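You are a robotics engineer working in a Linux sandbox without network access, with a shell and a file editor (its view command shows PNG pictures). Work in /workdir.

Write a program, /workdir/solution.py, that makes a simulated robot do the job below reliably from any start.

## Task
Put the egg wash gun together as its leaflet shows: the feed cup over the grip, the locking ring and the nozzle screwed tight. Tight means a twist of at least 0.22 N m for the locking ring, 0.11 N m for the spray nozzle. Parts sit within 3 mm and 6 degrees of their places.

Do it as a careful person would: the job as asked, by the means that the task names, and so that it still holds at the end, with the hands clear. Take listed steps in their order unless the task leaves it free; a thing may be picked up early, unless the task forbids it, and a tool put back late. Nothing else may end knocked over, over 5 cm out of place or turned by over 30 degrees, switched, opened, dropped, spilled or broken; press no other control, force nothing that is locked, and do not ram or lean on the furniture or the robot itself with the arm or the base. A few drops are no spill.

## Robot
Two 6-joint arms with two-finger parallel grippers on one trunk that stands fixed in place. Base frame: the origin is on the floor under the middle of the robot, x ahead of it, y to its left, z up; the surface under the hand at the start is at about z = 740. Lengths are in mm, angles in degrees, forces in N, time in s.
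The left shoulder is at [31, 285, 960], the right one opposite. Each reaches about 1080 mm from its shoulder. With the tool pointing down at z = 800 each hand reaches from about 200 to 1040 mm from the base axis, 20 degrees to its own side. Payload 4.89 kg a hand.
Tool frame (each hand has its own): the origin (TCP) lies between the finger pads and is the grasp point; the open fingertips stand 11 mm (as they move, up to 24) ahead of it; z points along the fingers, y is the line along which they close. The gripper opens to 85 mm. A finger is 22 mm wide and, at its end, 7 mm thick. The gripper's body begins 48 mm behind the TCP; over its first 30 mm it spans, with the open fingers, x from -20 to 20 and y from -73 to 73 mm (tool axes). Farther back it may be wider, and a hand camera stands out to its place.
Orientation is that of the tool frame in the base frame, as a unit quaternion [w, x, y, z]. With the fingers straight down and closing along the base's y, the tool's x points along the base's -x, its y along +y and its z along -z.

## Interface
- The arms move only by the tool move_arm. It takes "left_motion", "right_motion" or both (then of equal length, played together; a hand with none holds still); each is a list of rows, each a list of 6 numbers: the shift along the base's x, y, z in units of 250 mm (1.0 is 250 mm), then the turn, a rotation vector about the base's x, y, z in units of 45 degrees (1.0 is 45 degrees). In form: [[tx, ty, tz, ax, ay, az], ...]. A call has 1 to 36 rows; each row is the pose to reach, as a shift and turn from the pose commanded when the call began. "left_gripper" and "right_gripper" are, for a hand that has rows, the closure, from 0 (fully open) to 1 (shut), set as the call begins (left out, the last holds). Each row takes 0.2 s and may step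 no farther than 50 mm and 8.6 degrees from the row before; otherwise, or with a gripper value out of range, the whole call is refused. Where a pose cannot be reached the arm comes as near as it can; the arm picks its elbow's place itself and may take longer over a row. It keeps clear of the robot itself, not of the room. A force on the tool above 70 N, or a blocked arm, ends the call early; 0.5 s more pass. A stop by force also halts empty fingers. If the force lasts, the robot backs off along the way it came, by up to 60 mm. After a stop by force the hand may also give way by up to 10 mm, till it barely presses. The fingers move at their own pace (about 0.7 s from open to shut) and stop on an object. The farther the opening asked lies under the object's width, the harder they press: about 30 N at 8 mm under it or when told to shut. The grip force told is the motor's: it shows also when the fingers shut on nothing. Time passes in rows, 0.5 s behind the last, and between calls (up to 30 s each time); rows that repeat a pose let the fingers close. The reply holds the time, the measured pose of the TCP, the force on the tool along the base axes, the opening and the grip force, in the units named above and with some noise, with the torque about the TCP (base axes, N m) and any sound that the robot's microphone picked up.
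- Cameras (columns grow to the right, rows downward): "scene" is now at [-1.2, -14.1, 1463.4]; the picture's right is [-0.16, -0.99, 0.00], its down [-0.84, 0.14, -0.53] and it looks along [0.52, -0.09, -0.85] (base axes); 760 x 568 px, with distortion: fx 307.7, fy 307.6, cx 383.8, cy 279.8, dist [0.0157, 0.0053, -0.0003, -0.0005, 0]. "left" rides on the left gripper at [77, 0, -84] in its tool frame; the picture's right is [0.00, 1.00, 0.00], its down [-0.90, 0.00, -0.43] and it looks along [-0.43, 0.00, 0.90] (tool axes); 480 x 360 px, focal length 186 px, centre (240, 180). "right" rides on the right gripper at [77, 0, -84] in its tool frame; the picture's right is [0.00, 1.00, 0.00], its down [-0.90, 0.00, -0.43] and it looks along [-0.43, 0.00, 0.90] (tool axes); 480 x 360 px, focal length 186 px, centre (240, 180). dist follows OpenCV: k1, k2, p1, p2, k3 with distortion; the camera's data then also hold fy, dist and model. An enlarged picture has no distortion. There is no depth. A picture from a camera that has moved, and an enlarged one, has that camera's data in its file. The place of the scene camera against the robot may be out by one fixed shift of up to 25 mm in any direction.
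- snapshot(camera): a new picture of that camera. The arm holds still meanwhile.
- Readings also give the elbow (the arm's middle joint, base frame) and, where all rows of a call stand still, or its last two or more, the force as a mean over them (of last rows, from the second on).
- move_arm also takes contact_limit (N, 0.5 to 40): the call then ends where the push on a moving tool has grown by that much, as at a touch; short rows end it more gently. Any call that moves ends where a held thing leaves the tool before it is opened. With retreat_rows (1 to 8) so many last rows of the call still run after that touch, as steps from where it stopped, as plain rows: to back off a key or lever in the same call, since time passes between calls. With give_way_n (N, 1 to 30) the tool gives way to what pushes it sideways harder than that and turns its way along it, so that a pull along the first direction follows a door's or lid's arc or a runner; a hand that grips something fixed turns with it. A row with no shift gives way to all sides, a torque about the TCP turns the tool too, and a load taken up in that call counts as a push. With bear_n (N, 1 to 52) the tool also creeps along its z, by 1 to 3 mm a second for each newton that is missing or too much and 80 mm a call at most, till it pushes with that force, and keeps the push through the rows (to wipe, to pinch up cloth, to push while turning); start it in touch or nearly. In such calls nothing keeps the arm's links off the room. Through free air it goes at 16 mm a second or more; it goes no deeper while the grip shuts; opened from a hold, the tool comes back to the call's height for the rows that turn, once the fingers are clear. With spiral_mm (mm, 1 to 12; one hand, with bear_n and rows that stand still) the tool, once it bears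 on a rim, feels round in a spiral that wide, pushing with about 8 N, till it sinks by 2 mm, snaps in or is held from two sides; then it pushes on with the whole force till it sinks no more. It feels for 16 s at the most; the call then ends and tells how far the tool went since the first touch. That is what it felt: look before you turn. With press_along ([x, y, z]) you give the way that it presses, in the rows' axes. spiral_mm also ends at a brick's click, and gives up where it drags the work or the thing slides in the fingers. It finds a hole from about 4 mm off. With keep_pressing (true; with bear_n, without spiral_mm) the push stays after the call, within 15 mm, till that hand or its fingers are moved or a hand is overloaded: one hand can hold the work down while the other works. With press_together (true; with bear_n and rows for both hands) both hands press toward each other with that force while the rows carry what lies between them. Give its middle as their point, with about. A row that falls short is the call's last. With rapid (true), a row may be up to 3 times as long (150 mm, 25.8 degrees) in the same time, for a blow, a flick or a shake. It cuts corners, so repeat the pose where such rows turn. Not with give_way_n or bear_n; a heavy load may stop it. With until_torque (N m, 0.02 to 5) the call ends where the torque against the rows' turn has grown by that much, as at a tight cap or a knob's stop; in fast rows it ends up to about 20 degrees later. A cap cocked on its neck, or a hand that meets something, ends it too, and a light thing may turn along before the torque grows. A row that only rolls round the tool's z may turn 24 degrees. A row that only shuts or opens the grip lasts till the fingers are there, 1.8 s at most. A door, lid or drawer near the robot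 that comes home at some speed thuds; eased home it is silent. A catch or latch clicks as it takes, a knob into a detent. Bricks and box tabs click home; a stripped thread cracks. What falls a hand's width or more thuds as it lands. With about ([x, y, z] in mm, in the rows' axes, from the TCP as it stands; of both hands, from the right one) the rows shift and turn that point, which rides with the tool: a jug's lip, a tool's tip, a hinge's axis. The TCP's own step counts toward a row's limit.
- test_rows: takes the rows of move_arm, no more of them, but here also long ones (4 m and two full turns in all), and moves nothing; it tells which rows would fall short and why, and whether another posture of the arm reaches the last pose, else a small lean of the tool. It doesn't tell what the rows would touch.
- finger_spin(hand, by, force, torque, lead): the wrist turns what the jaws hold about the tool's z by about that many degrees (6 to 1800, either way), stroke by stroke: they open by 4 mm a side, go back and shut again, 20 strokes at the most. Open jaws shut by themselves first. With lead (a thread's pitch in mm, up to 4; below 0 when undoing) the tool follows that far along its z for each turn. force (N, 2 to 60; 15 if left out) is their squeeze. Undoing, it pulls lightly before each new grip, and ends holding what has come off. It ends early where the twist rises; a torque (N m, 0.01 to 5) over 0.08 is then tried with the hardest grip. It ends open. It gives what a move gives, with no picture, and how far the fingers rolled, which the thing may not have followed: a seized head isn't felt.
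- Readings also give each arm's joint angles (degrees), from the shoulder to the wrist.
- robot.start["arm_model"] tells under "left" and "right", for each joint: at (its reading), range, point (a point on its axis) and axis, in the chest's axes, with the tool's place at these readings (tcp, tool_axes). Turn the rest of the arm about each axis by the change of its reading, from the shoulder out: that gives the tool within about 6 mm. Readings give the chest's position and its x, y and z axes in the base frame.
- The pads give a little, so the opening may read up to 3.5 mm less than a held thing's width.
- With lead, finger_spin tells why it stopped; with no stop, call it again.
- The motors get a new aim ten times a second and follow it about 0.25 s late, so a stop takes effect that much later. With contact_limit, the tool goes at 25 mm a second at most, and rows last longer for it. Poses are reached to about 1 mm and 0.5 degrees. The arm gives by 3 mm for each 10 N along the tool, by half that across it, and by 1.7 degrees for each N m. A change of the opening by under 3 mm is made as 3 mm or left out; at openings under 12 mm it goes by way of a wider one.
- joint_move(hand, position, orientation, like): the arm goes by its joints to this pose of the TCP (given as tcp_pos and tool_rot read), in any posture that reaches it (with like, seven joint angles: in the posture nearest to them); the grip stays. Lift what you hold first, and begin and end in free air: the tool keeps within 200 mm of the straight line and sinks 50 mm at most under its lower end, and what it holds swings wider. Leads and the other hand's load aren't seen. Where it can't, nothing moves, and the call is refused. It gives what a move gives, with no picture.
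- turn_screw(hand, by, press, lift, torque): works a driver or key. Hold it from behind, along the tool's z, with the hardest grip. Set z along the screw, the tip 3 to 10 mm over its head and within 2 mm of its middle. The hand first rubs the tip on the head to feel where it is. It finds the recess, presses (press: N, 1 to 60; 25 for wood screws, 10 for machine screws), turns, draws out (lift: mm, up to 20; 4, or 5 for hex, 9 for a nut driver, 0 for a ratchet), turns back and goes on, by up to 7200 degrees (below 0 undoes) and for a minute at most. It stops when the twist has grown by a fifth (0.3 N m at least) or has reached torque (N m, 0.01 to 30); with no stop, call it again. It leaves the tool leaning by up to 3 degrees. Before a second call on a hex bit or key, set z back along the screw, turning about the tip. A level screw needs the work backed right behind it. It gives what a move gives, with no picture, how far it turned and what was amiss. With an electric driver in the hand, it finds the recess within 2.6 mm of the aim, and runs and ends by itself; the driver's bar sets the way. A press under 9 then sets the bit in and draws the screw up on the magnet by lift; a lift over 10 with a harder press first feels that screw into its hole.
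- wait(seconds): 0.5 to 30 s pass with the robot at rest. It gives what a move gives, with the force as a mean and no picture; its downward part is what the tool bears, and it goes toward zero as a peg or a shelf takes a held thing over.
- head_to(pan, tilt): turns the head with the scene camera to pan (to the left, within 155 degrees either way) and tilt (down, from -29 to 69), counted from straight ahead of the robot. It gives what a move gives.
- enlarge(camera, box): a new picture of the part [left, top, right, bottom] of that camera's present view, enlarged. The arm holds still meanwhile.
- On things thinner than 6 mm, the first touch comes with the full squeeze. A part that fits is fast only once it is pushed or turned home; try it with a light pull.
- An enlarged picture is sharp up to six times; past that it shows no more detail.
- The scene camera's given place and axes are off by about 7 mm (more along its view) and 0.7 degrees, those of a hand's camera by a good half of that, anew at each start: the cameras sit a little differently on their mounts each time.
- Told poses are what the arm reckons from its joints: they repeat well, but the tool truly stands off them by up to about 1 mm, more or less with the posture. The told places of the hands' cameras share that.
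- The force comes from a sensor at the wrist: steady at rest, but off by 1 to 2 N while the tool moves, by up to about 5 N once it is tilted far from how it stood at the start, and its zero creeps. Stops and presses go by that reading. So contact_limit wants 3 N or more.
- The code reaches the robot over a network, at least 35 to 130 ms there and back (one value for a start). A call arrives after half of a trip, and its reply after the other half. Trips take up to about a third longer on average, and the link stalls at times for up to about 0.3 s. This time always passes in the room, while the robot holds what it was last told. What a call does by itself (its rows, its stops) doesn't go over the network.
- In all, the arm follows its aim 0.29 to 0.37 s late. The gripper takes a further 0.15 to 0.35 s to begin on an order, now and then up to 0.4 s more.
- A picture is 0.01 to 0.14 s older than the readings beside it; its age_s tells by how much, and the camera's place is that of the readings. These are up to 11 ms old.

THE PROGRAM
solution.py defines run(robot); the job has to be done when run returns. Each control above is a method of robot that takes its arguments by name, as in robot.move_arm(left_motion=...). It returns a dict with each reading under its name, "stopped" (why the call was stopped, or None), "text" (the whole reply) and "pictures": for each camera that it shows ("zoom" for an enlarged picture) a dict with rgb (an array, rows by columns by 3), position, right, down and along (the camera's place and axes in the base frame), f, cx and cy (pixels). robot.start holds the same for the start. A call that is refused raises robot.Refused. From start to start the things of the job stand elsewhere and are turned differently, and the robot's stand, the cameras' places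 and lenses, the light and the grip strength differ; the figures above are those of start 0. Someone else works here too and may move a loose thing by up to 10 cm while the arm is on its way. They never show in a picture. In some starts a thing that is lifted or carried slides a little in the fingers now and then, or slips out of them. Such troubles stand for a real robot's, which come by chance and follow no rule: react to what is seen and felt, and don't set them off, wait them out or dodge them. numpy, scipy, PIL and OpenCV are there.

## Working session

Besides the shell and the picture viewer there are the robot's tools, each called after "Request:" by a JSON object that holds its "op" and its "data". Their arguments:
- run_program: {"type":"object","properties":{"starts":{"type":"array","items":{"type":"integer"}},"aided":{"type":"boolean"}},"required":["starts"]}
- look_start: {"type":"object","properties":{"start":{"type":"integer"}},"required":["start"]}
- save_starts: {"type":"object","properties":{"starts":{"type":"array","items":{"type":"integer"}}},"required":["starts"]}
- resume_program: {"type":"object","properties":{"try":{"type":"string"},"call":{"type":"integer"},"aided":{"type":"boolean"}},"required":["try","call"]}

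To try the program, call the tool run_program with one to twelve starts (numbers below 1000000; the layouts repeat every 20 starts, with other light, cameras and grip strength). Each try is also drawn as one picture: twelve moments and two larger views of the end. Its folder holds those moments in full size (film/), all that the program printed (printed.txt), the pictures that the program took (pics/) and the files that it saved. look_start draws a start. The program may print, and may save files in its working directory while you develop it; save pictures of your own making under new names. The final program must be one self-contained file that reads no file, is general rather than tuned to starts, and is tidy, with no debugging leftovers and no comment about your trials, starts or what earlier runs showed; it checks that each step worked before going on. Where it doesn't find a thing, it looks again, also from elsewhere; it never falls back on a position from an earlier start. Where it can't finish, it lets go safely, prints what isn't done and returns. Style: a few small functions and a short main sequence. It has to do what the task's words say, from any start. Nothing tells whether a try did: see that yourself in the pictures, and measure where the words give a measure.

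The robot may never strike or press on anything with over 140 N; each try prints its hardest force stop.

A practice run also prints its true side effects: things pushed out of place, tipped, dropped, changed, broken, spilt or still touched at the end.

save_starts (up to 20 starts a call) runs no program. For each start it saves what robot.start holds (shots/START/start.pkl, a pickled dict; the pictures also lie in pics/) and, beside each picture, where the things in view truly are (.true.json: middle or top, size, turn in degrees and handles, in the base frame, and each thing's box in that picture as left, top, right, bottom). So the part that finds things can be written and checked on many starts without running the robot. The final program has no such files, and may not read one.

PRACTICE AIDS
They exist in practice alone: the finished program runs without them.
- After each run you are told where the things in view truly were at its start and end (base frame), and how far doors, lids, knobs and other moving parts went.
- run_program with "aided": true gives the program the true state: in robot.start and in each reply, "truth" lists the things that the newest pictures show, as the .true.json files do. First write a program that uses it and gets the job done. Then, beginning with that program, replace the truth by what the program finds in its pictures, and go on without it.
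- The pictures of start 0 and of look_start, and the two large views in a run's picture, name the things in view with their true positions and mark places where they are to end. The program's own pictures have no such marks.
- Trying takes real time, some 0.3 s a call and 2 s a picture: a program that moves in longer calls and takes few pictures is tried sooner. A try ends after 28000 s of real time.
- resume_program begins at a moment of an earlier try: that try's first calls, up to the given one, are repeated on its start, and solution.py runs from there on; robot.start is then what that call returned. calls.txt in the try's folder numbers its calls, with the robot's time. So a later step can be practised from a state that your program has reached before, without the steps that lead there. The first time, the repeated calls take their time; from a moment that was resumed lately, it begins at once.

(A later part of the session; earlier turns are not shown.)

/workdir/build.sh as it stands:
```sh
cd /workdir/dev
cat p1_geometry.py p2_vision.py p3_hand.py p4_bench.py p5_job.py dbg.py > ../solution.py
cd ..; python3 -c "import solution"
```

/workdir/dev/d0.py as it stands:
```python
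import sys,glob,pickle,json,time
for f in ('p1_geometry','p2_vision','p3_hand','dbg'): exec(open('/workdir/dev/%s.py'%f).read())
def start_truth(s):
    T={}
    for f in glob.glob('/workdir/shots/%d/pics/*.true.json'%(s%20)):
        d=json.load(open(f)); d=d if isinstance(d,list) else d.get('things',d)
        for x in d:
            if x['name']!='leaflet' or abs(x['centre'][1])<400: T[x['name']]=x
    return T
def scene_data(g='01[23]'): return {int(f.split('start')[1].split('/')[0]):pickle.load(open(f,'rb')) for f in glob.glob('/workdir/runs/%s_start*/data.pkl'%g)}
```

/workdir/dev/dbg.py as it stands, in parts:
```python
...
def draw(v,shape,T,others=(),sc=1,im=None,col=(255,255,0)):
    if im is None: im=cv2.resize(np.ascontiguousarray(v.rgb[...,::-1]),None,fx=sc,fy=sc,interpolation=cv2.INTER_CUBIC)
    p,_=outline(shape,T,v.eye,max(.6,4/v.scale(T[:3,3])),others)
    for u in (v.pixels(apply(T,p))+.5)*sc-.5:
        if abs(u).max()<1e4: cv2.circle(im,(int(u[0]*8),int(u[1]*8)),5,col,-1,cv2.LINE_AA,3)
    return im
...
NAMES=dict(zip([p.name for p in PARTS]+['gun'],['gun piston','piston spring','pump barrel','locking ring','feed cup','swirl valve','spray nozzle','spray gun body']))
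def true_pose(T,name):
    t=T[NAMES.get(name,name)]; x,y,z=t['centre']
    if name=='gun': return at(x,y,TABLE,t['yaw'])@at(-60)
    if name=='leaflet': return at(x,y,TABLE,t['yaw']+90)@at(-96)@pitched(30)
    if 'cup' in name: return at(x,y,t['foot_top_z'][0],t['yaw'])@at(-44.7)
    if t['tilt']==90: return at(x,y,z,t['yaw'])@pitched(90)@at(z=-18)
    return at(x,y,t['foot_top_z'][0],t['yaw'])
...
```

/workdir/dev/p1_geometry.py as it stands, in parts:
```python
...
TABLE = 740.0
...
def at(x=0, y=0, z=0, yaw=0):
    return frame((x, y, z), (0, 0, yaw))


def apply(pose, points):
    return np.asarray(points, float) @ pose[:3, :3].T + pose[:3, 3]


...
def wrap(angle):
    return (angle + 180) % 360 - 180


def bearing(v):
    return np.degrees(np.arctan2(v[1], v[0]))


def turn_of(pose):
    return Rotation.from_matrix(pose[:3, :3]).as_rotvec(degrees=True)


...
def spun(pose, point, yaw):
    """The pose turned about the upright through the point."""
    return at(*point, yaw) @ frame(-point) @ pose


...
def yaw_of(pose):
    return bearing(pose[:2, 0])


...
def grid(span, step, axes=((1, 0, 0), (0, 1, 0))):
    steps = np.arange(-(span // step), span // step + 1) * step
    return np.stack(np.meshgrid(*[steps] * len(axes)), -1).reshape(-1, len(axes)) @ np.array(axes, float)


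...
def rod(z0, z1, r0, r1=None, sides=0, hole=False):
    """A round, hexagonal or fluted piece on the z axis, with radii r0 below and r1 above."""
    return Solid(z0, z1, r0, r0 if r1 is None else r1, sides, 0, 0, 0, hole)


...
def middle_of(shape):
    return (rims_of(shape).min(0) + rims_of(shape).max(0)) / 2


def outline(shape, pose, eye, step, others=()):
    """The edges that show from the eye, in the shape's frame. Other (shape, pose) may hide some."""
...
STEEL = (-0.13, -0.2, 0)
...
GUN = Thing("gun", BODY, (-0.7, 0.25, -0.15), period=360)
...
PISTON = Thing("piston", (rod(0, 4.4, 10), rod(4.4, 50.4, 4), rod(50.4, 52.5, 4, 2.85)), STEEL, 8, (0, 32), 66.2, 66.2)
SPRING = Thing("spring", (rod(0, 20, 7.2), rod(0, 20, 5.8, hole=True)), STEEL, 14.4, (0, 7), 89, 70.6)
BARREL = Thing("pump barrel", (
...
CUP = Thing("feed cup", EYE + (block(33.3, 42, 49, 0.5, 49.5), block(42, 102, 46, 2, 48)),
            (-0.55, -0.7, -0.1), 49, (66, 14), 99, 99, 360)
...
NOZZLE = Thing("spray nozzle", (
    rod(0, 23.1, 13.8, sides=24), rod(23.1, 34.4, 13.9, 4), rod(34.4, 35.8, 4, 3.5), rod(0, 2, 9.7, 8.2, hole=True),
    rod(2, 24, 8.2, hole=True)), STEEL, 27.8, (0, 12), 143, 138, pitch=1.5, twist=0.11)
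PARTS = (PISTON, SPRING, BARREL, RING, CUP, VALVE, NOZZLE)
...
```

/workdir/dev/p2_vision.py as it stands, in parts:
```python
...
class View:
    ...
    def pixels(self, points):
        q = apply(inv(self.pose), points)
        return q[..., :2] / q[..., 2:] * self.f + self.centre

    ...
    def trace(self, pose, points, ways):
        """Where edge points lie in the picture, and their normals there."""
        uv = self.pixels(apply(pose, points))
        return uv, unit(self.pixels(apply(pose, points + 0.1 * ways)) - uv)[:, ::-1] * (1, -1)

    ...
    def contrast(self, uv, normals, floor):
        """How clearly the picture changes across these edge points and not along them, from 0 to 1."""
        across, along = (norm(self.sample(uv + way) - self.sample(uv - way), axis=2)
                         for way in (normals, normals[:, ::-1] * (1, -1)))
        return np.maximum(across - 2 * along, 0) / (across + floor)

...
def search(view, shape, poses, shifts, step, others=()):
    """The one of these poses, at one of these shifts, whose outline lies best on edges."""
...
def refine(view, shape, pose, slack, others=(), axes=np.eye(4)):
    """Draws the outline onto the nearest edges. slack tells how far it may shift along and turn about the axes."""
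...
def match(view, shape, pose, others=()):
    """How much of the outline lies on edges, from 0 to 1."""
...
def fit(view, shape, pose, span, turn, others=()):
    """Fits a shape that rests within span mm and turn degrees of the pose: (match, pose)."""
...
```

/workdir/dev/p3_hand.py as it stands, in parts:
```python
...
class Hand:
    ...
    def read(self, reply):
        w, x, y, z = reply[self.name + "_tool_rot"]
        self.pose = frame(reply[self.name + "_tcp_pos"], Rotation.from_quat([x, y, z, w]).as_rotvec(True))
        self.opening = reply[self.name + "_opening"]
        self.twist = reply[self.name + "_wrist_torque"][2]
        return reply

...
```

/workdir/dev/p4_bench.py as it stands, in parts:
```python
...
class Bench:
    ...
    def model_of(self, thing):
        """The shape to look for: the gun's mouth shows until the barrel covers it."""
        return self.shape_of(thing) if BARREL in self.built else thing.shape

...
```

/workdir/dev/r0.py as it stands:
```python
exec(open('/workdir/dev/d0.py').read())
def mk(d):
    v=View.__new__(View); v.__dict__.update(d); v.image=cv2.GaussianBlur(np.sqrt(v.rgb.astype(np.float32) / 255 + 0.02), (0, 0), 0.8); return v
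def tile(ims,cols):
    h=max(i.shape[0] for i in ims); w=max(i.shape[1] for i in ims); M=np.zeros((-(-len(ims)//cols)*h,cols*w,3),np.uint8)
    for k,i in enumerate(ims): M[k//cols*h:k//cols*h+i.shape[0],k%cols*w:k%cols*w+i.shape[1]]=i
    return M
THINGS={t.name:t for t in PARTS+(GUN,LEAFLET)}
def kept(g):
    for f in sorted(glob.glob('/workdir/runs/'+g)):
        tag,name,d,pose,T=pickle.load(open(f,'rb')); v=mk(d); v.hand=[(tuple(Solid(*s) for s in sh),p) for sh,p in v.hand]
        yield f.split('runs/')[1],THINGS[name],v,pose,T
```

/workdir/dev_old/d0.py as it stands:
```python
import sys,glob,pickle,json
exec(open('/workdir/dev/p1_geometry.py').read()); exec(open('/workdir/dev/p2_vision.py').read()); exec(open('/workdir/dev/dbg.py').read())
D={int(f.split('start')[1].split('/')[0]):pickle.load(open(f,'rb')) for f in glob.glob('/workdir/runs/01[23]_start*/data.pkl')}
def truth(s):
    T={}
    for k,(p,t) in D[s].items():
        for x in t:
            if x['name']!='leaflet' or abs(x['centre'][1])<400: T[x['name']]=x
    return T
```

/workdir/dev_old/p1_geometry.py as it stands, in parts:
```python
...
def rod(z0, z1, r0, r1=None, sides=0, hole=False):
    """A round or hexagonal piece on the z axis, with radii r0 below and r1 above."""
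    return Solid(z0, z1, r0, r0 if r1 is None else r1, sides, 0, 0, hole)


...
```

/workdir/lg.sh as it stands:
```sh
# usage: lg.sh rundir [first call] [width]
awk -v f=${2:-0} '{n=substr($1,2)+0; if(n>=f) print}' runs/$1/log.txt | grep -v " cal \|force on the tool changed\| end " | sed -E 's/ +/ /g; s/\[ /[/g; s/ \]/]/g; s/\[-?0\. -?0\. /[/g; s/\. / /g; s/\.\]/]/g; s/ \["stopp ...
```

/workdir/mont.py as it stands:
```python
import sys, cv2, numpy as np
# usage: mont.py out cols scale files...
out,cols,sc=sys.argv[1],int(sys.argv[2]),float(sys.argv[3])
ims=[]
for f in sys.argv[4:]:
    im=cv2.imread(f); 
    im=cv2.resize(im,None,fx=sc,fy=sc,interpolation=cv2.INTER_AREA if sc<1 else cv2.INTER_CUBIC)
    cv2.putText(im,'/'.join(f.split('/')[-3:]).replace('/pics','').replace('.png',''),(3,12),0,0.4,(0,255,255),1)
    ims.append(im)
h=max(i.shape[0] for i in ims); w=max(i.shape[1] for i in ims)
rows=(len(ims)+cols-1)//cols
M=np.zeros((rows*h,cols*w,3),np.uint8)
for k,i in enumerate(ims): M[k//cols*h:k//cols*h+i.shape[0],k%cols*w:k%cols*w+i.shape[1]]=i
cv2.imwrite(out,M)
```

View /workdir/m.png

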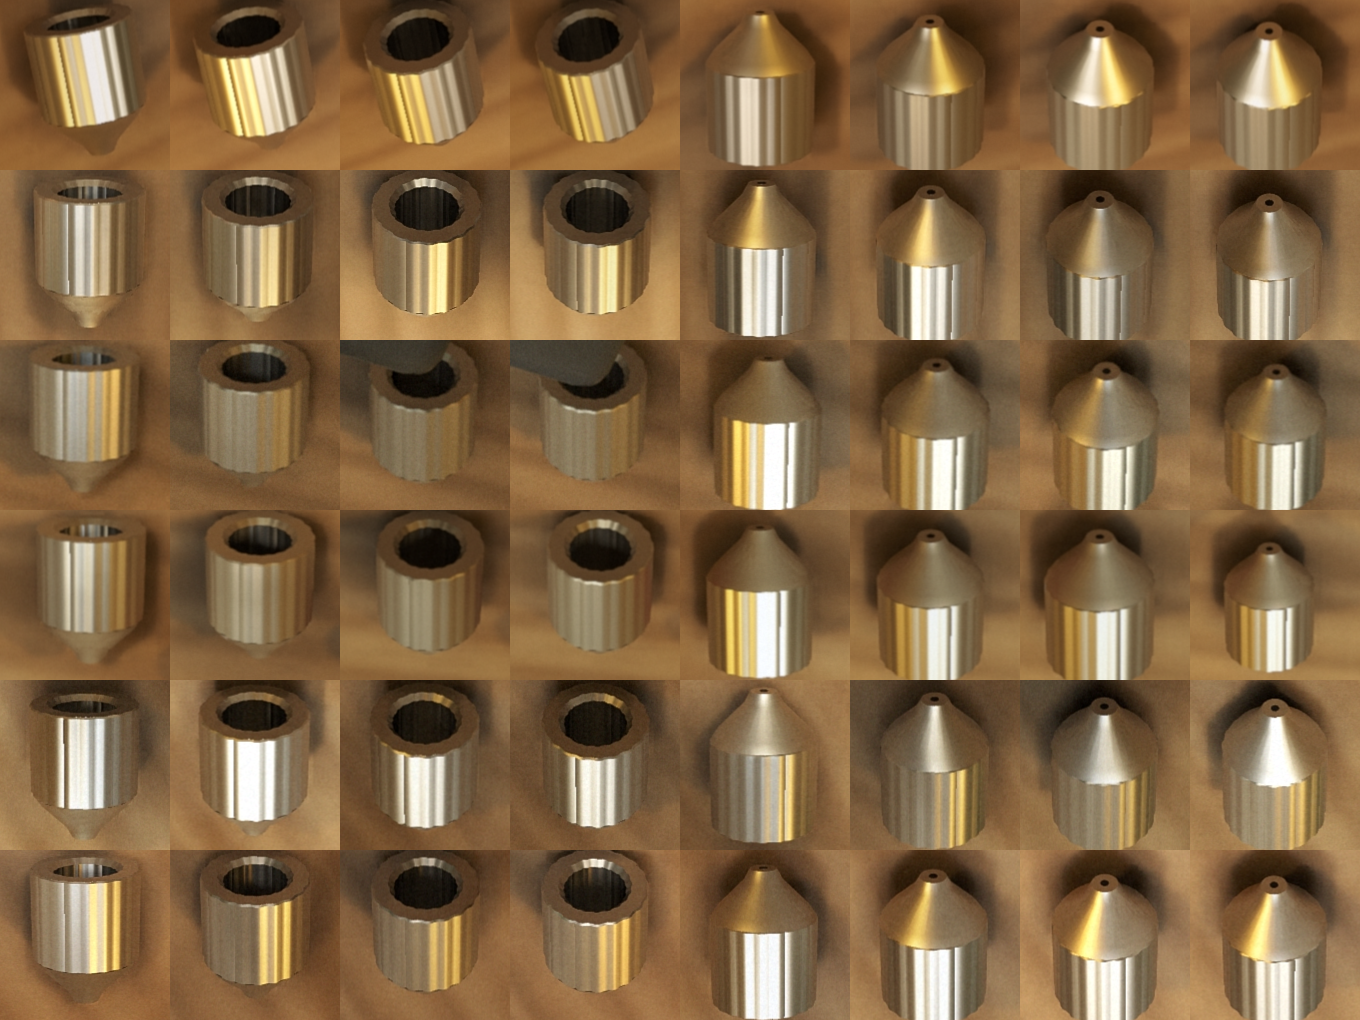

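```bash
cd /workdir/dev; cat > r9.py <<'EOF'
exec(open('/workdir/dev/r0.py').read())
from scipy.optimize import minimize
D=[(f,v,P) for f,t,v,P,T in kept('030*/k*_noz*.pkl')]
def shp(p,sides=0):
    return (rod(0,p[0],p[1],sides=sides),rod(p[0],p[2],p[1],p[3]),rod(p[2],p[4],p[3],p[5]),rod(0,p[6],p[7],p[8],hole=True),rod(p[6],24,p[8],hole=True))
p=np.array([23.1,13.8,31.5,5.3,35.8,3.2,1.5,9.5,8.0])
use=[d for d in D if '130_60' in d[0] or '160_0' in d[0] or '100_90' in d[0]]
poses=[fit(v,shp(p),P,2,3)[1] for f,v,P in use]
for it in range(4):
    J=[];r=[];W=[]
    for (f,v,P),Q in zip(use,poses): pass
    def cost(q):
        s=shp(q); tot=0
        for (f,v,P),Q in zip(use,poses):
            uv,n=v.trace(Q,*outline(s,Q,v.eye,1.2)); tot+=v.contrast(uv[None],n,0.03).mean()
        return -tot/len(use)
    for i in range(9):
        c=[cost(p+d*np.eye(9)[i]) for d in (-.6,-.3,0,.3,.6)]; p[i]+=(-.6,-.3,0,.3,.6)[int(np.argmin(c))]
    poses=[refine(v,shp(p),Q,(1,1,0,0,0,1)) for (f,v,P),Q in zip(use,poses)]
    print(p,cost(p))
ims=[]
for (f,v,P),Q in list(zip(use,poses))[:18]:
    u=v.pixels(apply(P,(0,0,18)))*1.5
    ims.append(cv2.getRectSubPix(draw(v,shp(p),Q,sc=1.5),(250,250),tuple(map(float,u))))
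cv2.imwrite('/workdir/m.png',tile(ims,6))
EOF
python3 r9.py
```

```text
[23.4 13.8 32.1  5.3 35.8  3.2  1.5  9.8  8. ] -0.30607864
[23.4 13.8 32.4  5.3 35.8  3.2  1.5  9.8  8. ] -0.30962667
[23.4 13.8 32.4  4.7 35.8  3.2  1.5  9.8  8. ] -0.3081028
[23.4 13.8 33.   4.7 35.8  3.2  1.5  9.8  8. ] -0.31800383
```

View /workdir/m.png

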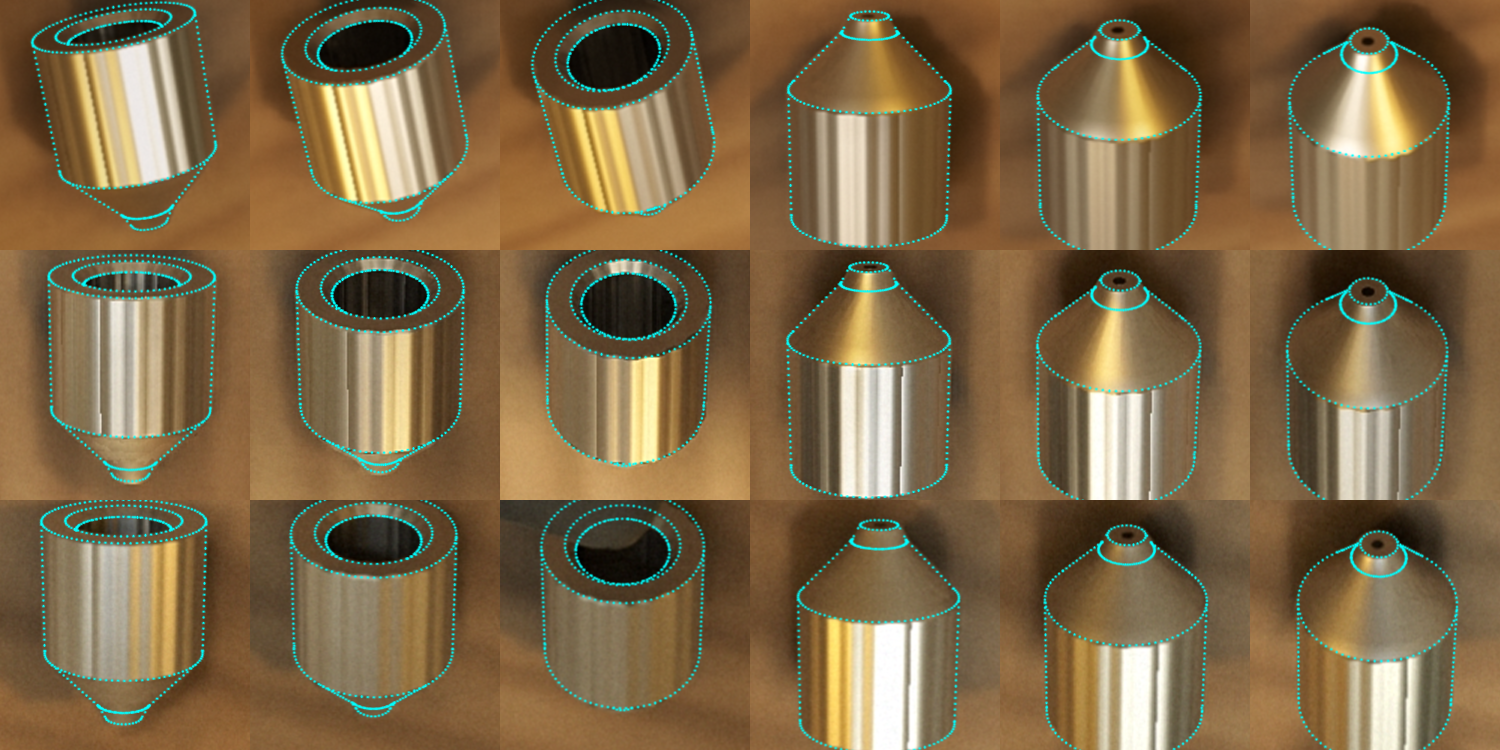

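```bash
cd /workdir/dev; cat > r7.py <<'EOF'
exec(open('/workdir/dev/r0.py').read())
data=[]
for f,t,v,pose,T in kept('0*/k*_[chn]*.pkl'):
    if t is NOZZLE and 'spray nozzle' in T:
        P=true_pose(T,t.name); m=apply(P,(0,0,18))
        if '029_start68' in f and int(f.split('/k')[1][:3])>262: continue
        if norm(apply(pose,(0,0,18))-m)<15 and ('noz' not in f or '130_60' in f or '160_0' in f): data.append((f,v,P,wrap(bearing((m-v.eye)[:2])-bearing(P[:2,2]))))
H=(rod(0,1.5,9.8,8,hole=True),rod(1.5,24,8,hole=True))
V={'one':(rod(0,23.4,13.8),rod(23.4,35.8,13.8,2.9))+H,
   'two':(rod(0,23.4,13.8),rod(23.4,34.5,13.8,3.5),rod(34.5,35.8,3.5,3.2))+H,
   'one12':(rod(0,23.4,13.8),rod(0,23.4,13.6,sides=8),rod(23.4,35.8,13.8,2.9))+H,
   'old':NOZZLE.shape}
for k,shape in V.items():
    rows=[]; rng=np.random.default_rng(0)
    for f,v,P,cd in data:
        m=apply(P,(0,0,18)); r=[cd]
        for flip in (0,180):
            s,p=fit(v,shape,at(*rng.uniform(-5,5,2))@spun(P,m,flip+rng.uniform(-6,6)),14,12)
            r+=[s,0,norm(apply(p,(0,0,18))-m),abs(wrap(bearing(p[:2,2])-bearing(P[:2,2])-flip))]
        rows.append(r+['130_60' in f])
    R=np.array(rows); O=R[:,-1]>0; A=(np.abs(R[:,0])<30)&O; B=(np.abs(R[:,0])>150)&O
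    print(k,'true',R[A,1],'err',R[A,3].max().round(1),R[A,4].max().round(1),'false',R[B,5],'| steep: err>2: %d/%d'%((R[~O,3]>2).sum(),(~O).sum()),'best-of-both min %.2f'%np.maximum(R[~O,1],R[~O,5]).min(), np.sort(R[~O,1])[:5])
EOF
python3 r7.py
```

```text
one true [0.62 0.6  0.54 0.6  0.64 0.57] err 1.9 0.8 false [0.31 0.33 0.35 0.32 0.28 0.36] | steep: err>2: 6/44 best-of-both min 0.32 [0.32 0.4  0.41 0.41 0.43]
two true [0.59 0.6  0.53 0.59 0.62 0.55] err 1.8 0.8 false [0.32 0.33 0.34 0.32 0.23 0.36] | steep: err>2: 7/44 best-of-both min 0.33 [0.33 0.33 0.33 0.35 0.35]
one12 true [0.59 0.59 0.53 0.58 0.63 0.54] err 1.9 0.8 false [0.33 0.35 0.36 0.34 0.23 0.38] | steep: err>2: 4/44 best-of-both min 0.30 [0.3  0.39 0.42 0.42 0.45]
old true [0.63 0.61 0.53 0.61 0.6  0.55] err 1.7 0.4 false [0.46 0.46 0.46 0.48 0.41 0.48] | steep: err>2: 12/44 best-of-both min 0.44 [0.44 0.45 0.45 0.46 0.48]
```

```bash
cd /workdir/dev; python3 - <<'EOF'
s=open('p1_geometry.py').read()
s=s.replace('''    rod(0, 23.1, 13.8, sides=24), rod(23.1, 34.4, 13.9, 4), rod(34.4, 35.8, 4, 3.5), rod(0, 2, 9.7, 8.2, hole=True),
    rod(2, 24, 8.2, hole=True)), STEEL, 27.8, (0, 12), 143, 138, pitch=1.5, twist=0.11)''','''    rod(0, 23.4, 13.8), rod(23.4, 35.8, 13.8, 2.9), rod(0, 1.5, 9.8, 8, hole=True), rod(1.5, 24, 8, hole=True)),
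    STEEL, 27.8, (0, 12), 143, 138.5, pitch=1.5, twist=0.11)''')
s=s.replace("A round, hexagonal or fluted piece","A round or hexagonal piece")
s=s.replace("STEEL, 14.4, (0, 7), 89, 70.6)","STEEL, 14.4, (0, 7), 85, 70.6)")
open('p1_geometry.py','w').write(s)
EOF
cat > r10.py <<'EOF'
exec(open('/workdir/dev/r0.py').read())
exec(open('/workdir/dev/p4_bench.py').read())
def fit2(view, shape, pose, span, turn, others=()):
    step, turn_step = max(0.8, span / 14), max(3, turn / 12)
    poses = [spun(pose, apply(pose, middle_of(shape)), yaw) for yaw in grid(turn, turn_step, [[1]])[:, 0]]
    out=[]
    for pose in (search(view, shape, poses, grid(span, step), step, others),pose):
        pose = refine(view, shape, pose, (3, 3, 0, 0, 0, min(turn, turn_step)), others)
        exact, blocks = (tuple(s for s in shape if (s.sides == 4) == kind) for kind in (False, True))
        if exact and blocks:
            pose = refine(view, exact, pose, (1, 1, 0, 0, 0, 1.5), [*others, (blocks, pose)])
        out.append((match(view, shape, pose, others), pose))
    return out
class B(Bench):
    def __init__(s): s.built={}
rng=np.random.default_rng(0)
sits={f.split('_sits')[0] for f in glob.glob('/workdir/runs/*/o*_sits.jpg')}
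for f,t,v,pose,T in kept('0[12]*/k*_gun.pkl'):
    G=true_pose(T,'gun'); b=B(); on=[]
    for p in PARTS:
        c=T[NAMES[p.name]]; P=true_pose(T,p.name)
        if norm((P-G)[:2,3])<6 and c['foot_top_z'][0]<TABLE+p.loose+5 and c['foot_top_z'][0]>780: on.append((p,c['foot_top_z'][0]-TABLE if p is not CUP else 99))
    cover=[]
    if '/workdir/runs/'+f.replace('/k','/o').split('_gun')[0] in sits and on: p,h=on.pop(); cover=[(p.shape,G@at(z=h))]
    b.built={p:p.seat for p,h in on}
    prior=G@at(*rng.uniform(-1,1,2),0,rng.uniform(-2,2))
    r=fit2(v,b.model_of(GUN),prior,8,9,cover+v.hand)
    s=' | '.join('%.2f e%.1f y%.1f'%(m,norm((q-G)[:2,3]),wrap(yaw_of(q)-yaw_of(G))) for m,q in r)
    print(f[:17],len(on),len(cover),s)
EOF
python3 r10.py
```

```text
016_start60/k243_ 0 0 0.55 e1.7 y0.1 | 0.49 e1.7 y-1.9
016_start60/k249_ 0 1 0.61 e1.6 y0.9 | 0.60 e1.6 y1.0
016_start60/k303_ 1 0 0.55 e1.1 y-0.0 | 0.55 e1.1 y-0.0
016_start60/k309_ 1 1 0.52 e1.2 y0.5 | 0.52 e1.2 y-1.9
016_start60/k323_ 2 0 0.53 e1.1 y1.1 | 0.52 e1.1 y0.5
016_start60/k329_ 3 0 0.59 e1.5 y-0.8 | 0.59 e1.5 y-0.8
019_start60/k123_ 0 0 0.58 e1.6 y1.0 | 0.56 e1.6 y-1.4
019_start60/k132_ 0 1 0.60 e1.2 y0.6 | 0.60 e1.2 y0.7
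019_start60/k143_ 1 0 0.57 e1.2 y-0.1 | 0.54 e1.1 y1.2
019_start60/k152_ 1 1 0.59 e1.1 y-0.2 | 0.58 e1.1 y-0.4
019_start61/k121_ 0 0 0.56 e1.2 y0.7 | 0.56 e1.2 y0.2
019_start61/k130_ 0 1 0.55 e1.4 y0.1 | 0.55 e1.4 y0.1
019_start61/k142_ 1 0 0.61 e0.5 y-0.3 | 0.61 e0.5 y0.6
019_start61/k151_ 1 1 0.53 e2.2 y-0.0 | 0.54 e0.7 y-0.1
019_start68/k121_ 0 0 0.57 e0.8 y0.7 | 0.57 e0.8 y0.7
019_start68/k130_ 0 1 0.62 e0.7 y0.8 | 0.62 e0.7 y0.9
019_start68/k142_ 1 0 0.56 e1.1 y0.5 | 0.56 e1.1 y0.9
019_start68/k151_ 1 1 0.55 e1.6 y0.6 | 0.54 e1.6 y0.0
019_start68/k162_ 2 0 0.58 e0.9 y0.5 | 0.58 e0.9 y0.5
019_start68/k172_ 2 1 0.59 e0.9 y0.9 | 0.56 e0.9 y-1.2
019_start68/k181_ 3 0 0.60 e0.7 y0.8 | 0.58 e0.7 y-0.1
019_start68/k190_ 3 1 0.55 e0.6 y0.9 | 0.55 e0.6 y0.9
019_start68/k230_ 4 0 0.51 e0.4 y-0.7 | 0.53 e0.4 y0.3
019_start71/k117_ 0 0 0.53 e1.1 y-0.9 | 0.54 e1.1 y0.8
019_start71/k127_ 0 1 0.55 e1.3 y0.3 | 0.55 e1.2 y0.9
019_start71/k136_ 1 0 0.51 e1.4 y-0.7 | 0.50 e1.4 y1.8
019_start71/k145_ 1 1 0.54 e1.1 y0.5 | 0.54 e1.1 y0.5
029_start60/k125_ 0 0 0.57 e1.2 y-1.1 | 0.58 e1.2 y0.6
029_start60/k134_ 0 1 0.61 e1.1 y0.2 | 0.61 e1.1 y0.3
029_start60/k147_ 1 0 0.54 e1.2 y0.5 | 0.54 e0.2 y0.0
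029_start60/k155_ 1 0 0.55 e1.3 y-0.1 | 0.55 e1.3 y-0.1
029_start60/k164_ 1 1 0.58 e1.2 y-0.4 | 0.52 e1.2 y0.8
029_start60/k175_ 2 0 0.55 e1.4 y1.3 | 0.55 e1.4 y1.2
029_start60/k185_ 2 1 0.57 e1.0 y-0.5 | 0.54 e1.0 y-1.1
029_start60/k196_ 3 0 0.59 e1.3 y-0.6 | 0.59 e1.3 y-0.6
029_start60/k205_ 3 1 0.47 e1.0 y1.1 | 0.50 e1.0 y0.6
029_start60/k213_ 3 1 0.54 e0.6 y0.3 | 0.54 e0.6 y0.3
029_start60/k225_ 4 0 0.58 e0.5 y1.1 | 0.59 e0.5 y-0.1
029_start60/k235_ 4 1 0.52 e0.4 y2.5 | 0.52 e0.4 y2.5
029_start61/k123_ 0 0 0.56 e1.5 y0.6 | 0.43 e0.4 y-0.8
029_start61/k132_ 0 1 0.53 e1.3 y-0.0 | 0.51 e1.3 y0.4
029_start61/k146_ 1 0 0.62 e0.5 y-0.1 | 0.62 e0.5 y-0.1
029_start61/k155_ 1 1 0.55 e0.4 y0.5 | 0.53 e0.4 y0.0
029_start61/k187_ 2 0 0.61 e0.6 y0.6 | 0.61 e0.6 y0.6
029_start61/k196_ 2 1 0.53 e0.7 y-0.5 | 0.53 e0.7 y-0.5
029_start61/k207_ 3 0 0.57 e0.9 y0.7 | 0.57 e0.9 y0.7
029_start61/k216_ 3 1 0.50 e2.4 y-0.2 | 0.55 e0.7 y0.8
029_start68/k130_ 0 0 0.53 e0.9 y-1.0 | 0.51 e0.9 y-1.0
029_start68/k139_ 0 1 0.61 e0.6 y0.8 | 0.62 e0.6 y0.1
029_start68/k153_ 1 0 0.58 e1.4 y0.4 | 0.58 e1.4 y0.6
029_start68/k162_ 1 1 0.56 e1.5 y0.9 | 0.53 e1.5 y0.3
029_start68/k175_ 2 0 0.58 e0.9 y0.4 | 0.58 e0.9 y0.4
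029_start68/k184_ 2 1 0.58 e1.0 y0.7 | 0.58 e1.0 y0.5
029_start68/k195_ 3 0 0.59 e0.9 y0.2 | 0.59 e0.9 y0.2
029_start68/k204_ 3 1 0.57 e0.4 y0.7 | 0.57 e0.4 y0.7
029_start68/k212_ 3 1 0.56 e0.5 y0.0 | 0.56 e0.5 y0.0
029_start68/k226_ 4 0 0.59 e1.3 y-0.6 | 0.59 e1.3 y-0.2
029_start68/k235_ 4 1 0.54 e1.2 y-0.7 | 0.54 e1.2 y-1.0
029_start68/k246_ 5 0 0.56 e1.2 y0.0 | 0.55 e0.9 y0.1
029_start68/k255_ 5 1 0.63 e1.2 y0.6 | 0.62 e1.2 y0.5
029_start68/k292_ 6 0 0.55 e1.4 y1.0 | 0.48 e1.4 y-1.5
029_start68/k327_ 6 0 0.46 e1.5 y-3.8 | 0.50 e1.5 y-0.4
029_start68/k336_ 6 1 0.63 e1.2 y0.9 | 0.63 e1.2 y0.9
029_start68/k344_ 6 1 0.63 e1.2 y0.9 | 0.63 e1.2 y0.9
```

```bash
cd /workdir/dev; cat > r11.py <<'EOF'
exec(open('/workdir/dev/r0.py').read())
import collections
out=collections.defaultdict(list)
for f,t,v,E,T in kept('0[12]*/k*_load.pkl'):
    sh=t.shape; hid=v.hand[:1]; c=T[NAMES[t.name]]
    def go(E):
        r=[]
        for p in (E,search(v,sh,[at(z=-6)@E],grid(8,1,[(0,0,1)]),1,hid)):
            p=refine(v,sh,p,(2,1,2,0,3,0),hid,v.tool); r.append((match(v,sh,p,hid),p))
        return r
    r=go(E); 
    tz=c['centre'][2]-apply(E,middle_of(sh))[2]
    # simulate a 5 mm slide: believe it is 5 mm higher than it is
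    q=go(at(z=5)@E)
    print('%-6s %s true dz %4.1f | %s || slid5: %s'%(t.name.split()[-1],f[:16].replace('_start','_'),tz,' | '.join('%.2f xy%.1f z%.1f t%.1f'%(m,norm((p-E)[:2,3]),(p-E)[2,3],norm(turn_of(p@inv(E)))) for m,p in r),' '.join('%.2f z%.1f'%(m,(p-E)[2,3]) for m,p in q)))
EOF
python3 r11.py | sort -s -k1,1
```

```text
barrel 016_60/k318 true dz -0.2 | 0.59 xy0.3 z-2.3 t1.4 | 0.59 xy0.2 z-0.9 t0.1 || slid5: 0.38 z3.8 0.59 z-0.9
barrel 016_60/k320 true dz -0.3 | 0.60 xy0.3 z-1.8 t1.3 | 0.62 xy0.2 z-0.9 t0.0 || slid5: 0.35 z4.6 0.62 z-0.9
barrel 016_60/k322 true dz -0.1 | 0.61 xy0.1 z-1.4 t0.1 | 0.61 xy0.1 z-1.4 t0.2 || slid5: 0.39 z3.9 0.61 z-1.4
barrel 016_60/k326 true dz  0.6 | 0.59 xy0.6 z-0.7 t0.2 | 0.59 xy0.6 z-0.8 t0.3 || slid5: 0.39 z4.2 0.59 z-0.8
barrel 019_68/k164 true dz -1.4 | 0.55 xy1.0 z0.5 t0.2 | 0.61 xy0.5 z-1.4 t0.2 || slid5: 0.32 z5.0 0.61 z-1.4
barrel 019_68/k168 true dz -0.0 | 0.61 xy0.3 z-0.9 t0.1 | 0.60 xy0.3 z-1.1 t0.1 || slid5: 0.34 z4.7 0.60 z-1.1
barrel 029_60/k172 true dz  0.3 | 0.53 xy1.6 z0.8 t0.6 | 0.61 xy0.8 z-0.7 t0.1 || slid5: 0.37 z4.0 0.60 z-0.8
barrel 029_60/k177 true dz -0.2 | 0.61 xy0.2 z-1.2 t0.1 | 0.61 xy0.2 z-1.1 t0.0 || slid5: 0.38 z4.0 0.61 z-1.1
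barrel 029_60/k181 true dz  1.2 | 0.59 xy0.8 z0.0 t1.3 | 0.60 xy0.8 z0.2 t1.5 || slid5: 0.39 z4.7 0.60 z0.2
barrel 029_61/k163 true dz -13.5 | 0.28 xy0.4 z-0.7 t1.5 | 0.61 xy1.2 z-12.3 t0.4 || slid5: 0.24 z4.8 0.52 z-11.0
barrel 029_61/k184 true dz -1.0 | 0.60 xy0.1 z-0.5 t0.3 | 0.60 xy0.0 z-0.5 t0.1 || slid5: 0.33 z5.0 0.60 z-0.5
barrel 029_61/k189 true dz -0.3 | 0.62 xy0.3 z-0.5 t0.0 | 0.62 xy0.4 z-0.5 t0.1 || slid5: 0.35 z5.0 0.62 z-0.5
barrel 029_61/k192 true dz -0.6 | 0.63 xy0.7 z-0.1 t0.1 | 0.62 xy0.7 z-0.2 t0.2 || slid5: 0.33 z4.4 0.62 z-0.2
barrel 029_68/k172 true dz -0.8 | 0.58 xy0.3 z-3.4 t1.5 | 0.60 xy0.1 z-2.0 t0.3 || slid5: 0.34 z3.8 0.60 z-2.0
barrel 029_68/k177 true dz -0.8 | 0.54 xy0.7 z0.1 t0.3 | 0.61 xy0.1 z-1.5 t0.0 || slid5: 0.34 z5.1 0.61 z-1.5
barrel 029_68/k180 true dz -0.7 | 0.52 xy0.9 z-0.3 t1.0 | 0.61 xy0.1 z-1.4 t0.0 || slid5: 0.35 z5.1 0.61 z-1.4
cup    029_60/k221 true dz  0.6 | 0.62 xy1.1 z-0.7 t0.6 | 0.62 xy1.0 z-0.8 t0.5 || slid5: 0.41 z5.0 0.62 z-0.8
cup    029_60/k227 true dz -4.6 | 0.36 xy0.9 z-2.1 t1.1 | 0.59 xy0.5 z-6.0 t1.2 || slid5: 0.35 z4.3 0.59 z-6.0
cup    029_60/k231 true dz  1.7 | 0.59 xy0.6 z2.3 t1.8 | 0.59 xy0.6 z2.3 t1.8 || slid5: 0.49 z1.6 0.59 z2.3
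cup    029_68/k223 true dz -0.4 | 0.64 xy0.7 z-0.5 t0.5 | 0.64 xy0.7 z-0.5 t0.5 || slid5: 0.49 z3.8 0.64 z-0.5
cup    029_68/k228 true dz  0.1 | 0.64 xy0.6 z-0.5 t0.4 | 0.65 xy0.6 z-0.5 t0.3 || slid5: 0.47 z4.0 0.65 z-0.5
cup    029_68/k231 true dz  0.3 | 0.61 xy0.7 z-0.1 t0.6 | 0.61 xy0.7 z-0.1 t0.6 || slid5: 0.48 z4.0 0.61 z-0.1
nozzle 029_68/k266 true dz -0.7 | 0.68 xy1.3 z-2.6 t0.0 | 0.67 xy0.6 z-3.0 t0.0 || slid5: 0.34 z4.6 0.67 z-3.0
nozzle 029_68/k289 true dz -0.3 | 0.60 xy0.7 z-0.5 t0.7 | 0.60 xy0.7 z-0.5 t0.7 || slid5: 0.28 z5.0 0.60 z-0.5
nozzle 029_68/k294 true dz  1.3 | 0.28 xy1.1 z-2.8 t1.5 | 0.30 xy0.2 z-3.0 t1.1 || slid5: 0.43 z2.4 0.62 z7.5
nozzle 029_68/k324 true dz -0.7 | 0.69 xy0.2 z0.1 t0.1 | 0.69 xy0.2 z0.1 t0.1 || slid5: 0.48 z5.2 0.69 z0.1
nozzle 029_68/k329 true dz  0.5 | 0.76 xy1.3 z-0.2 t0.2 | 0.76 xy1.3 z-0.2 t0.2 || slid5: 0.13 z5.3 0.76 z-0.2
nozzle 029_68/k332 true dz  1.4 | 0.77 xy0.6 z0.1 t0.1 | 0.77 xy0.6 z0.1 t0.1 || slid5: 0.14 z5.1 0.77 z0.1
piston 016_60/k238 true dz -0.3 | 0.63 xy0.6 z0.1 t0.5 | 0.63 xy0.6 z0.1 t0.5 || slid5: 0.50 z4.9 0.63 z0.1
piston 016_60/k240 true dz -0.1 | 0.66 xy0.5 z-0.3 t0.5 | 0.66 xy0.6 z-0.5 t0.4 || slid5: 0.48 z4.9 0.66 z-0.5
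piston 016_60/k242 true dz -1.0 | 0.64 xy0.4 z-0.2 t0.5 | 0.64 xy0.4 z-0.2 t0.5 || slid5: 0.45 z4.7 0.64 z-0.2
piston 016_60/k246 true dz -0.6 | 0.58 xy0.5 z-0.7 t0.1 | 0.58 xy0.5 z-0.7 t0.1 || slid5: 0.44 z4.8 0.58 z-0.7
piston 019_60/k125 true dz -1.0 | 0.60 xy1.0 z0.5 t0.4 | 0.61 xy0.5 z-0.6 t0.3 || slid5: 0.47 z4.3 0.61 z-0.6
piston 019_60/k128 true dz -0.8 | 0.40 xy0.5 z-0.7 t0.9 | 0.41 xy0.8 z-1.9 t0.4 || slid5: 0.37 z4.7 0.41 z-1.9
piston 019_61/k123 true dz  0.3 | 0.61 xy1.2 z0.7 t0.3 | 0.61 xy1.1 z0.5 t0.2 || slid5: 0.40 z5.5 0.61 z0.5
piston 019_61/k126 true dz  0.6 | 0.44 xy0.4 z-0.4 t0.0 | 0.43 xy0.1 z-0.8 t0.1 || slid5: 0.37 z5.2 0.43 z-0.8
piston 019_68/k123 true dz -0.4 | 0.62 xy0.4 z-0.3 t0.4 | 0.62 xy0.3 z-0.5 t0.3 || slid5: 0.47 z4.5 0.62 z-0.5
piston 019_68/k126 true dz -0.1 | 0.46 xy0.9 z-0.8 t1.1 | 0.44 xy0.3 z-1.0 t0.0 || slid5: 0.40 z5.1 0.44 z-1.0
piston 019_71/k119 true dz -2.5 | 0.58 xy0.4 z-0.8 t0.7 | 0.63 xy0.2 z-1.7 t0.5 || slid5: 0.48 z3.9 0.63 z-1.7
piston 019_71/k123 true dz -2.1 | 0.39 xy0.4 z-1.0 t1.3 | 0.44 xy1.8 z-3.2 t1.7 || slid5: 0.36 z4.6 0.44 z-3.2
piston 029_60/k122 true dz -1.1 | 0.64 xy0.4 z0.0 t0.7 | 0.64 xy0.4 z-0.2 t0.6 || slid5: 0.51 z4.3 0.64 z-0.2
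piston 029_60/k127 true dz -1.5 | 0.61 xy0.4 z0.1 t0.6 | 0.61 xy0.2 z-0.4 t0.3 || slid5: 0.46 z4.4 0.61 z-0.4
piston 029_60/k130 true dz -0.5 | 0.42 xy0.6 z-1.0 t0.7 | 0.41 xy0.6 z-1.8 t0.1 || slid5: 0.35 z4.8 0.41 z-1.8
piston 029_61/k120 true dz  0.2 | 0.60 xy0.9 z0.5 t0.3 | 0.60 xy0.8 z0.3 t0.2 || slid5: 0.47 z5.0 0.60 z0.3
piston 029_61/k125 true dz -0.3 | 0.60 xy1.0 z0.5 t0.5 | 0.59 xy0.9 z0.4 t0.5 || slid5: 0.40 z5.1 0.59 z0.4
piston 029_61/k128 true dz -0.7 | 0.41 xy0.5 z-0.2 t0.3 | 0.41 xy0.1 z-0.7 t0.2 || slid5: 0.35 z5.3 0.41 z-0.7
piston 029_68/k127 true dz -0.9 | 0.66 xy0.5 z-0.2 t0.5 | 0.66 xy0.4 z-0.3 t0.5 || slid5: 0.52 z4.4 0.66 z-0.3
piston 029_68/k132 true dz -0.7 | 0.63 xy0.4 z-0.5 t0.4 | 0.63 xy0.2 z-0.8 t0.3 || slid5: 0.46 z4.2 0.63 z-0.8
piston 029_68/k135 true dz -0.1 | 0.45 xy0.9 z-1.0 t1.2 | 0.44 xy0.1 z-1.2 t0.1 || slid5: 0.39 z4.7 0.44 z-1.2
ring   019_68/k183 true dz -1.2 | 0.62 xy0.3 z-0.1 t1.5 | 0.70 xy0.3 z-1.4 t0.1 || slid5: 0.19 z5.6 0.70 z-1.4
ring   019_68/k186 true dz -1.3 | 0.57 xy0.6 z-1.0 t0.5 | 0.57 xy0.5 z-1.0 t0.4 || slid5: 0.23 z5.5 0.57 z-1.0
ring   029_60/k193 true dz  0.3 | 0.68 xy0.1 z-0.6 t3.4 | 0.69 xy1.0 z-0.5 t0.1 || slid5: 0.23 z5.4 0.69 z-0.5
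ring   029_60/k198 true dz -0.7 | 0.68 xy0.7 z-0.7 t0.4 | 0.68 xy0.7 z-0.7 t0.4 || slid5: 0.24 z5.5 0.68 z-0.7
ring   029_60/k201 true dz -0.5 | 0.53 xy1.1 z-0.5 t0.4 | 0.53 xy1.0 z-0.5 t0.5 || slid5: 0.25 z5.8 0.53 z-0.5
ring   029_61/k204 true dz -0.6 | 0.68 xy0.2 z-0.3 t0.3 | 0.68 xy0.1 z-0.4 t0.4 || slid5: 0.20 z5.1 0.68 z-0.4
ring   029_61/k209 true dz -0.2 | 0.73 xy0.1 z-0.4 t0.3 | 0.73 xy0.1 z-0.4 t0.4 || slid5: 0.26 z5.4 0.73 z-0.4
ring   029_61/k212 true dz -1.0 | 0.58 xy0.2 z-0.3 t0.3 | 0.58 xy0.1 z-0.3 t0.3 || slid5: 0.22 z5.7 0.58 z-0.3
ring   029_68/k192 true dz -0.8 | 0.65 xy0.4 z-0.7 t1.7 | 0.70 xy0.2 z-1.6 t0.1 || slid5: 0.21 z4.9 0.70 z-1.6
ring   029_68/k197 true dz -0.7 | 0.61 xy0.2 z-0.4 t1.6 | 0.70 xy0.2 z-1.9 t0.3 || slid5: 0.20 z5.7 0.70 z-1.9
ring   029_68/k200 true dz -1.4 | 0.54 xy0.4 z-1.4 t0.3 | 0.54 xy0.3 z-1.5 t0.2 || slid5: 0.20 z5.2 0.54 z-1.5
spring 016_60/k298 true dz  0.1 | 0.61 xy0.7 z0.7 t0.2 | 0.71 xy1.0 z-0.4 t1.3 || slid5: 0.45 z5.8 0.71 z-0.4
spring 016_60/k300 true dz  0.3 | 0.61 xy0.4 z0.2 t0.1 | 0.71 xy0.7 z-1.4 t0.2 || slid5: 0.51 z5.4 0.71 z-1.4
spring 016_60/k302 true dz  0.3 | 0.61 xy0.1 z-0.2 t0.1 | 0.70 xy0.2 z-0.9 t0.0 || slid5: 0.49 z5.6 0.70 z-0.9
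spring 016_60/k306 true dz  0.4 | 0.52 xy0.9 z0.8 t0.8 | 0.58 xy0.3 z-0.1 t1.3 || slid5: 0.51 z6.0 0.58 z-0.1
spring 019_60/k145 true dz -0.7 | 0.61 xy0.3 z0.5 t0.5 | 0.67 xy0.6 z-2.0 t0.5 || slid5: 0.47 z5.4 0.67 z-2.0
spring 019_60/k148 true dz  0.2 | 0.56 xy0.3 z0.4 t0.4 | 0.56 xy0.3 z0.4 t0.4 || slid5: 0.48 z5.3 0.56 z0.4
spring 019_61/k144 true dz -0.3 | 0.73 xy1.3 z-1.9 t0.1 | 0.73 xy2.0 z-2.9 t1.7 || slid5: 0.49 z3.1 0.73 z-2.9
spring 019_61/k147 true dz -0.8 | 0.59 xy1.1 z-1.4 t0.1 | 0.51 xy1.4 z-4.2 t1.4 || slid5: 0.48 z3.1 0.49 z5.2
spring 019_68/k144 true dz  0.4 | 0.72 xy2.4 z-2.9 t0.5 | 0.72 xy2.4 z-2.9 t0.5 || slid5: 0.51 z3.3 0.72 z-2.9
spring 019_68/k147 true dz -0.4 | 0.59 xy1.0 z-1.3 t0.5 | 0.60 xy0.8 z0.3 t1.4 || slid5: 0.46 z4.3 0.60 z0.3
spring 019_71/k138 true dz -0.9 | 0.73 xy1.1 z-1.2 t1.2 | 0.73 xy1.1 z-1.2 t1.2 || slid5: 0.44 z3.4 0.73 z-1.2
spring 019_71/k141 true dz -0.8 | 0.58 xy1.6 z-1.5 t1.5 | 0.58 xy1.6 z-1.5 t1.5 || slid5: 0.39 z6.0 0.58 z-1.5
spring 029_60/k144 true dz -0.1 | 0.67 xy0.2 z-0.3 t0.2 | 0.66 xy0.8 z-1.8 t0.9 || slid5: 0.47 z5.6 0.66 z-1.8
spring 029_60/k149 true dz  0.3 | 0.66 xy0.9 z-1.6 t0.4 | 0.60 xy0.5 z-5.6 t0.4 || slid5: 0.48 z3.3 0.60 z-5.6
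spring 029_60/k152 true dz  5.6 | 0.49 xy0.3 z-0.4 t0.0 | 0.62 xy0.8 z1.4 t1.8 || slid5: 0.66 z4.3 0.69 z3.0
spring 029_60/k157 true dz  3.1 | 0.68 xy0.1 z0.1 t0.8 | 0.68 xy0.1 z0.1 t0.8 || slid5: 0.47 z4.9 0.68 z0.1
spring 029_60/k160 true dz  3.0 | 0.59 xy0.2 z0.4 t0.0 | 0.59 xy0.2 z0.4 t0.0 || slid5: 0.43 z4.8 0.59 z0.3
spring 029_61/k143 true dz -0.5 | 0.63 xy0.9 z-0.5 t1.4 | 0.74 xy0.9 z-1.4 t1.6 || slid5: 0.48 z4.4 0.74 z-1.4
spring 029_61/k148 true dz -1.1 | 0.71 xy0.8 z-1.8 t1.4 | 0.71 xy0.8 z-1.8 t1.4 || slid5: 0.48 z3.0 0.71 z-1.8
spring 029_61/k151 true dz -0.6 | 0.57 xy1.1 z-2.0 t1.0 | 0.57 xy1.1 z-2.0 t1.0 || slid5: 0.48 z2.8 0.57 z-2.0
spring 029_68/k150 true dz  0.4 | 0.68 xy1.1 z-2.0 t1.2 | 0.64 xy0.8 z-4.9 t0.0 || slid5: 0.49 z4.7 0.62 z-5.3
spring 029_68/k155 true dz  4.7 | 0.63 xy0.2 z-0.5 t0.6 | 0.59 xy0.0 z-1.1 t0.6 || slid5: 0.69 z4.4 0.69 z6.5
spring 029_68/k158 true dz -1.0 | 0.59 xy0.6 z-1.0 t0.0 | 0.59 xy0.6 z-1.0 t0.0 || slid5: 0.51 z4.6 0.59 z-1.0
valve  029_68/k243 true dz  0.3 | 0.73 xy0.6 z-0.5 t0.2 | 0.73 xy0.5 z-0.3 t0.2 || slid5: 0.28 z4.9 0.73 z-0.3
valve  029_68/k248 true dz -0.0 | 0.74 xy0.6 z-0.6 t0.0 | 0.74 xy0.6 z-0.6 t0.0 || slid5: 0.32 z5.5 0.74 z-0.6
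valve  029_68/k251 true dz  0.1 | 0.71 xy0.3 z-0.1 t0.5 | 0.71 xy0.2 z-0.0 t0.4 || slid5: 0.28 z5.0 0.71 z-0.0
```

```bash
cd /workdir; sh lg.sh 029_start68 140 200 | head -12;  sh lg.sh 029_start60 140 200 | head -8; python3 mont.py m.png 3 1 runs/029_start68/o150_load.jpg runs/029_start68/o155_load.jpg runs/029_start68/o158_load.jpg runs/029_start60/o149_load.jpg runs/029_start60/o152_load.jpg runs/029_start60/o157_load.jpg
```

```text
#145 hover spring 0.79 [447.6 101.6] [0] T:[448 102] [-178] t0
#148 gripped 14.3 21.3 [-0.17 0.54 0.32]
#150 load spring 0.72 0.62 14.3 [0.28 0.06 5.2] -0.0 exp [446.8 101.0 751.6] [-0.1 0.09 0.04] T:[447 103 751] [-178] t1
#150 adopted
#153 gun 0.55 [545.1 -71.8] [58.4] T:[545.1 -70.4] [59] t0
#155 load spring 0.61 0.69 14.3 [-0.37 -0.04 -6.5] 0.1 exp [544.2 -72.5 893.2] [-0.25 0.55 -46.5] T:[546 -71 898] [136] t1
#155 adopted
#157 down False -0.32 T:[546 -71 828] [136] t1
#158 load spring 0.60 0.59 14.3 [-0.57 -0.05 1.0] -0.0 exp [544.9 -72.3 828.9] [-0.16 0.15 -46.5] T:[546 -71 828] [136] t1
#162 gun 0.53 [545.0 -71.9] [59.3] T:[545.1 -70.4] [59] t0
#162 sits spring 0.46 70.4 [545.0 -72.0 810.4] [59.3] T:[545 -70 811] [141] t0
#162 pick pump barrel 49.9 left tilt 0 roll -24 camera z -0.0 put roll 4
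#142 gripped 14.9 16.0 [-0.08 0.5 0.02]
#144 load spring 0.63 0.66 14.9 [0.75 -0.19 1.7] 0.9 exp [546.7 -279.0 752.1] [-0.12 -0.05 0] T:[545 -280 752] [-166] t0
#146 off [1.1 0.26] 17
#147 gun 0.57 [476.6 33.3] [-35.3] T:[475.8 32.4] [-35] t0
#149 load spring 0.62 0.60 14.3 [-0.55 -0.07 5.6] -0.4 exp [477.6 33.6 893.6] [-0.08 0.15 39.6] T:[477 33 894] [-143] t0
#149 adopted
#151 down False 0.39 T:[476 33 835] [-142] t0
#152 load spring 0.48 0.69 14.3 [-0.38 -0 -3] 0.7 exp [477.7 33.9 829.3] [-0.45 -0.02 39.6] T:[476 33 835] [-142] t0
```

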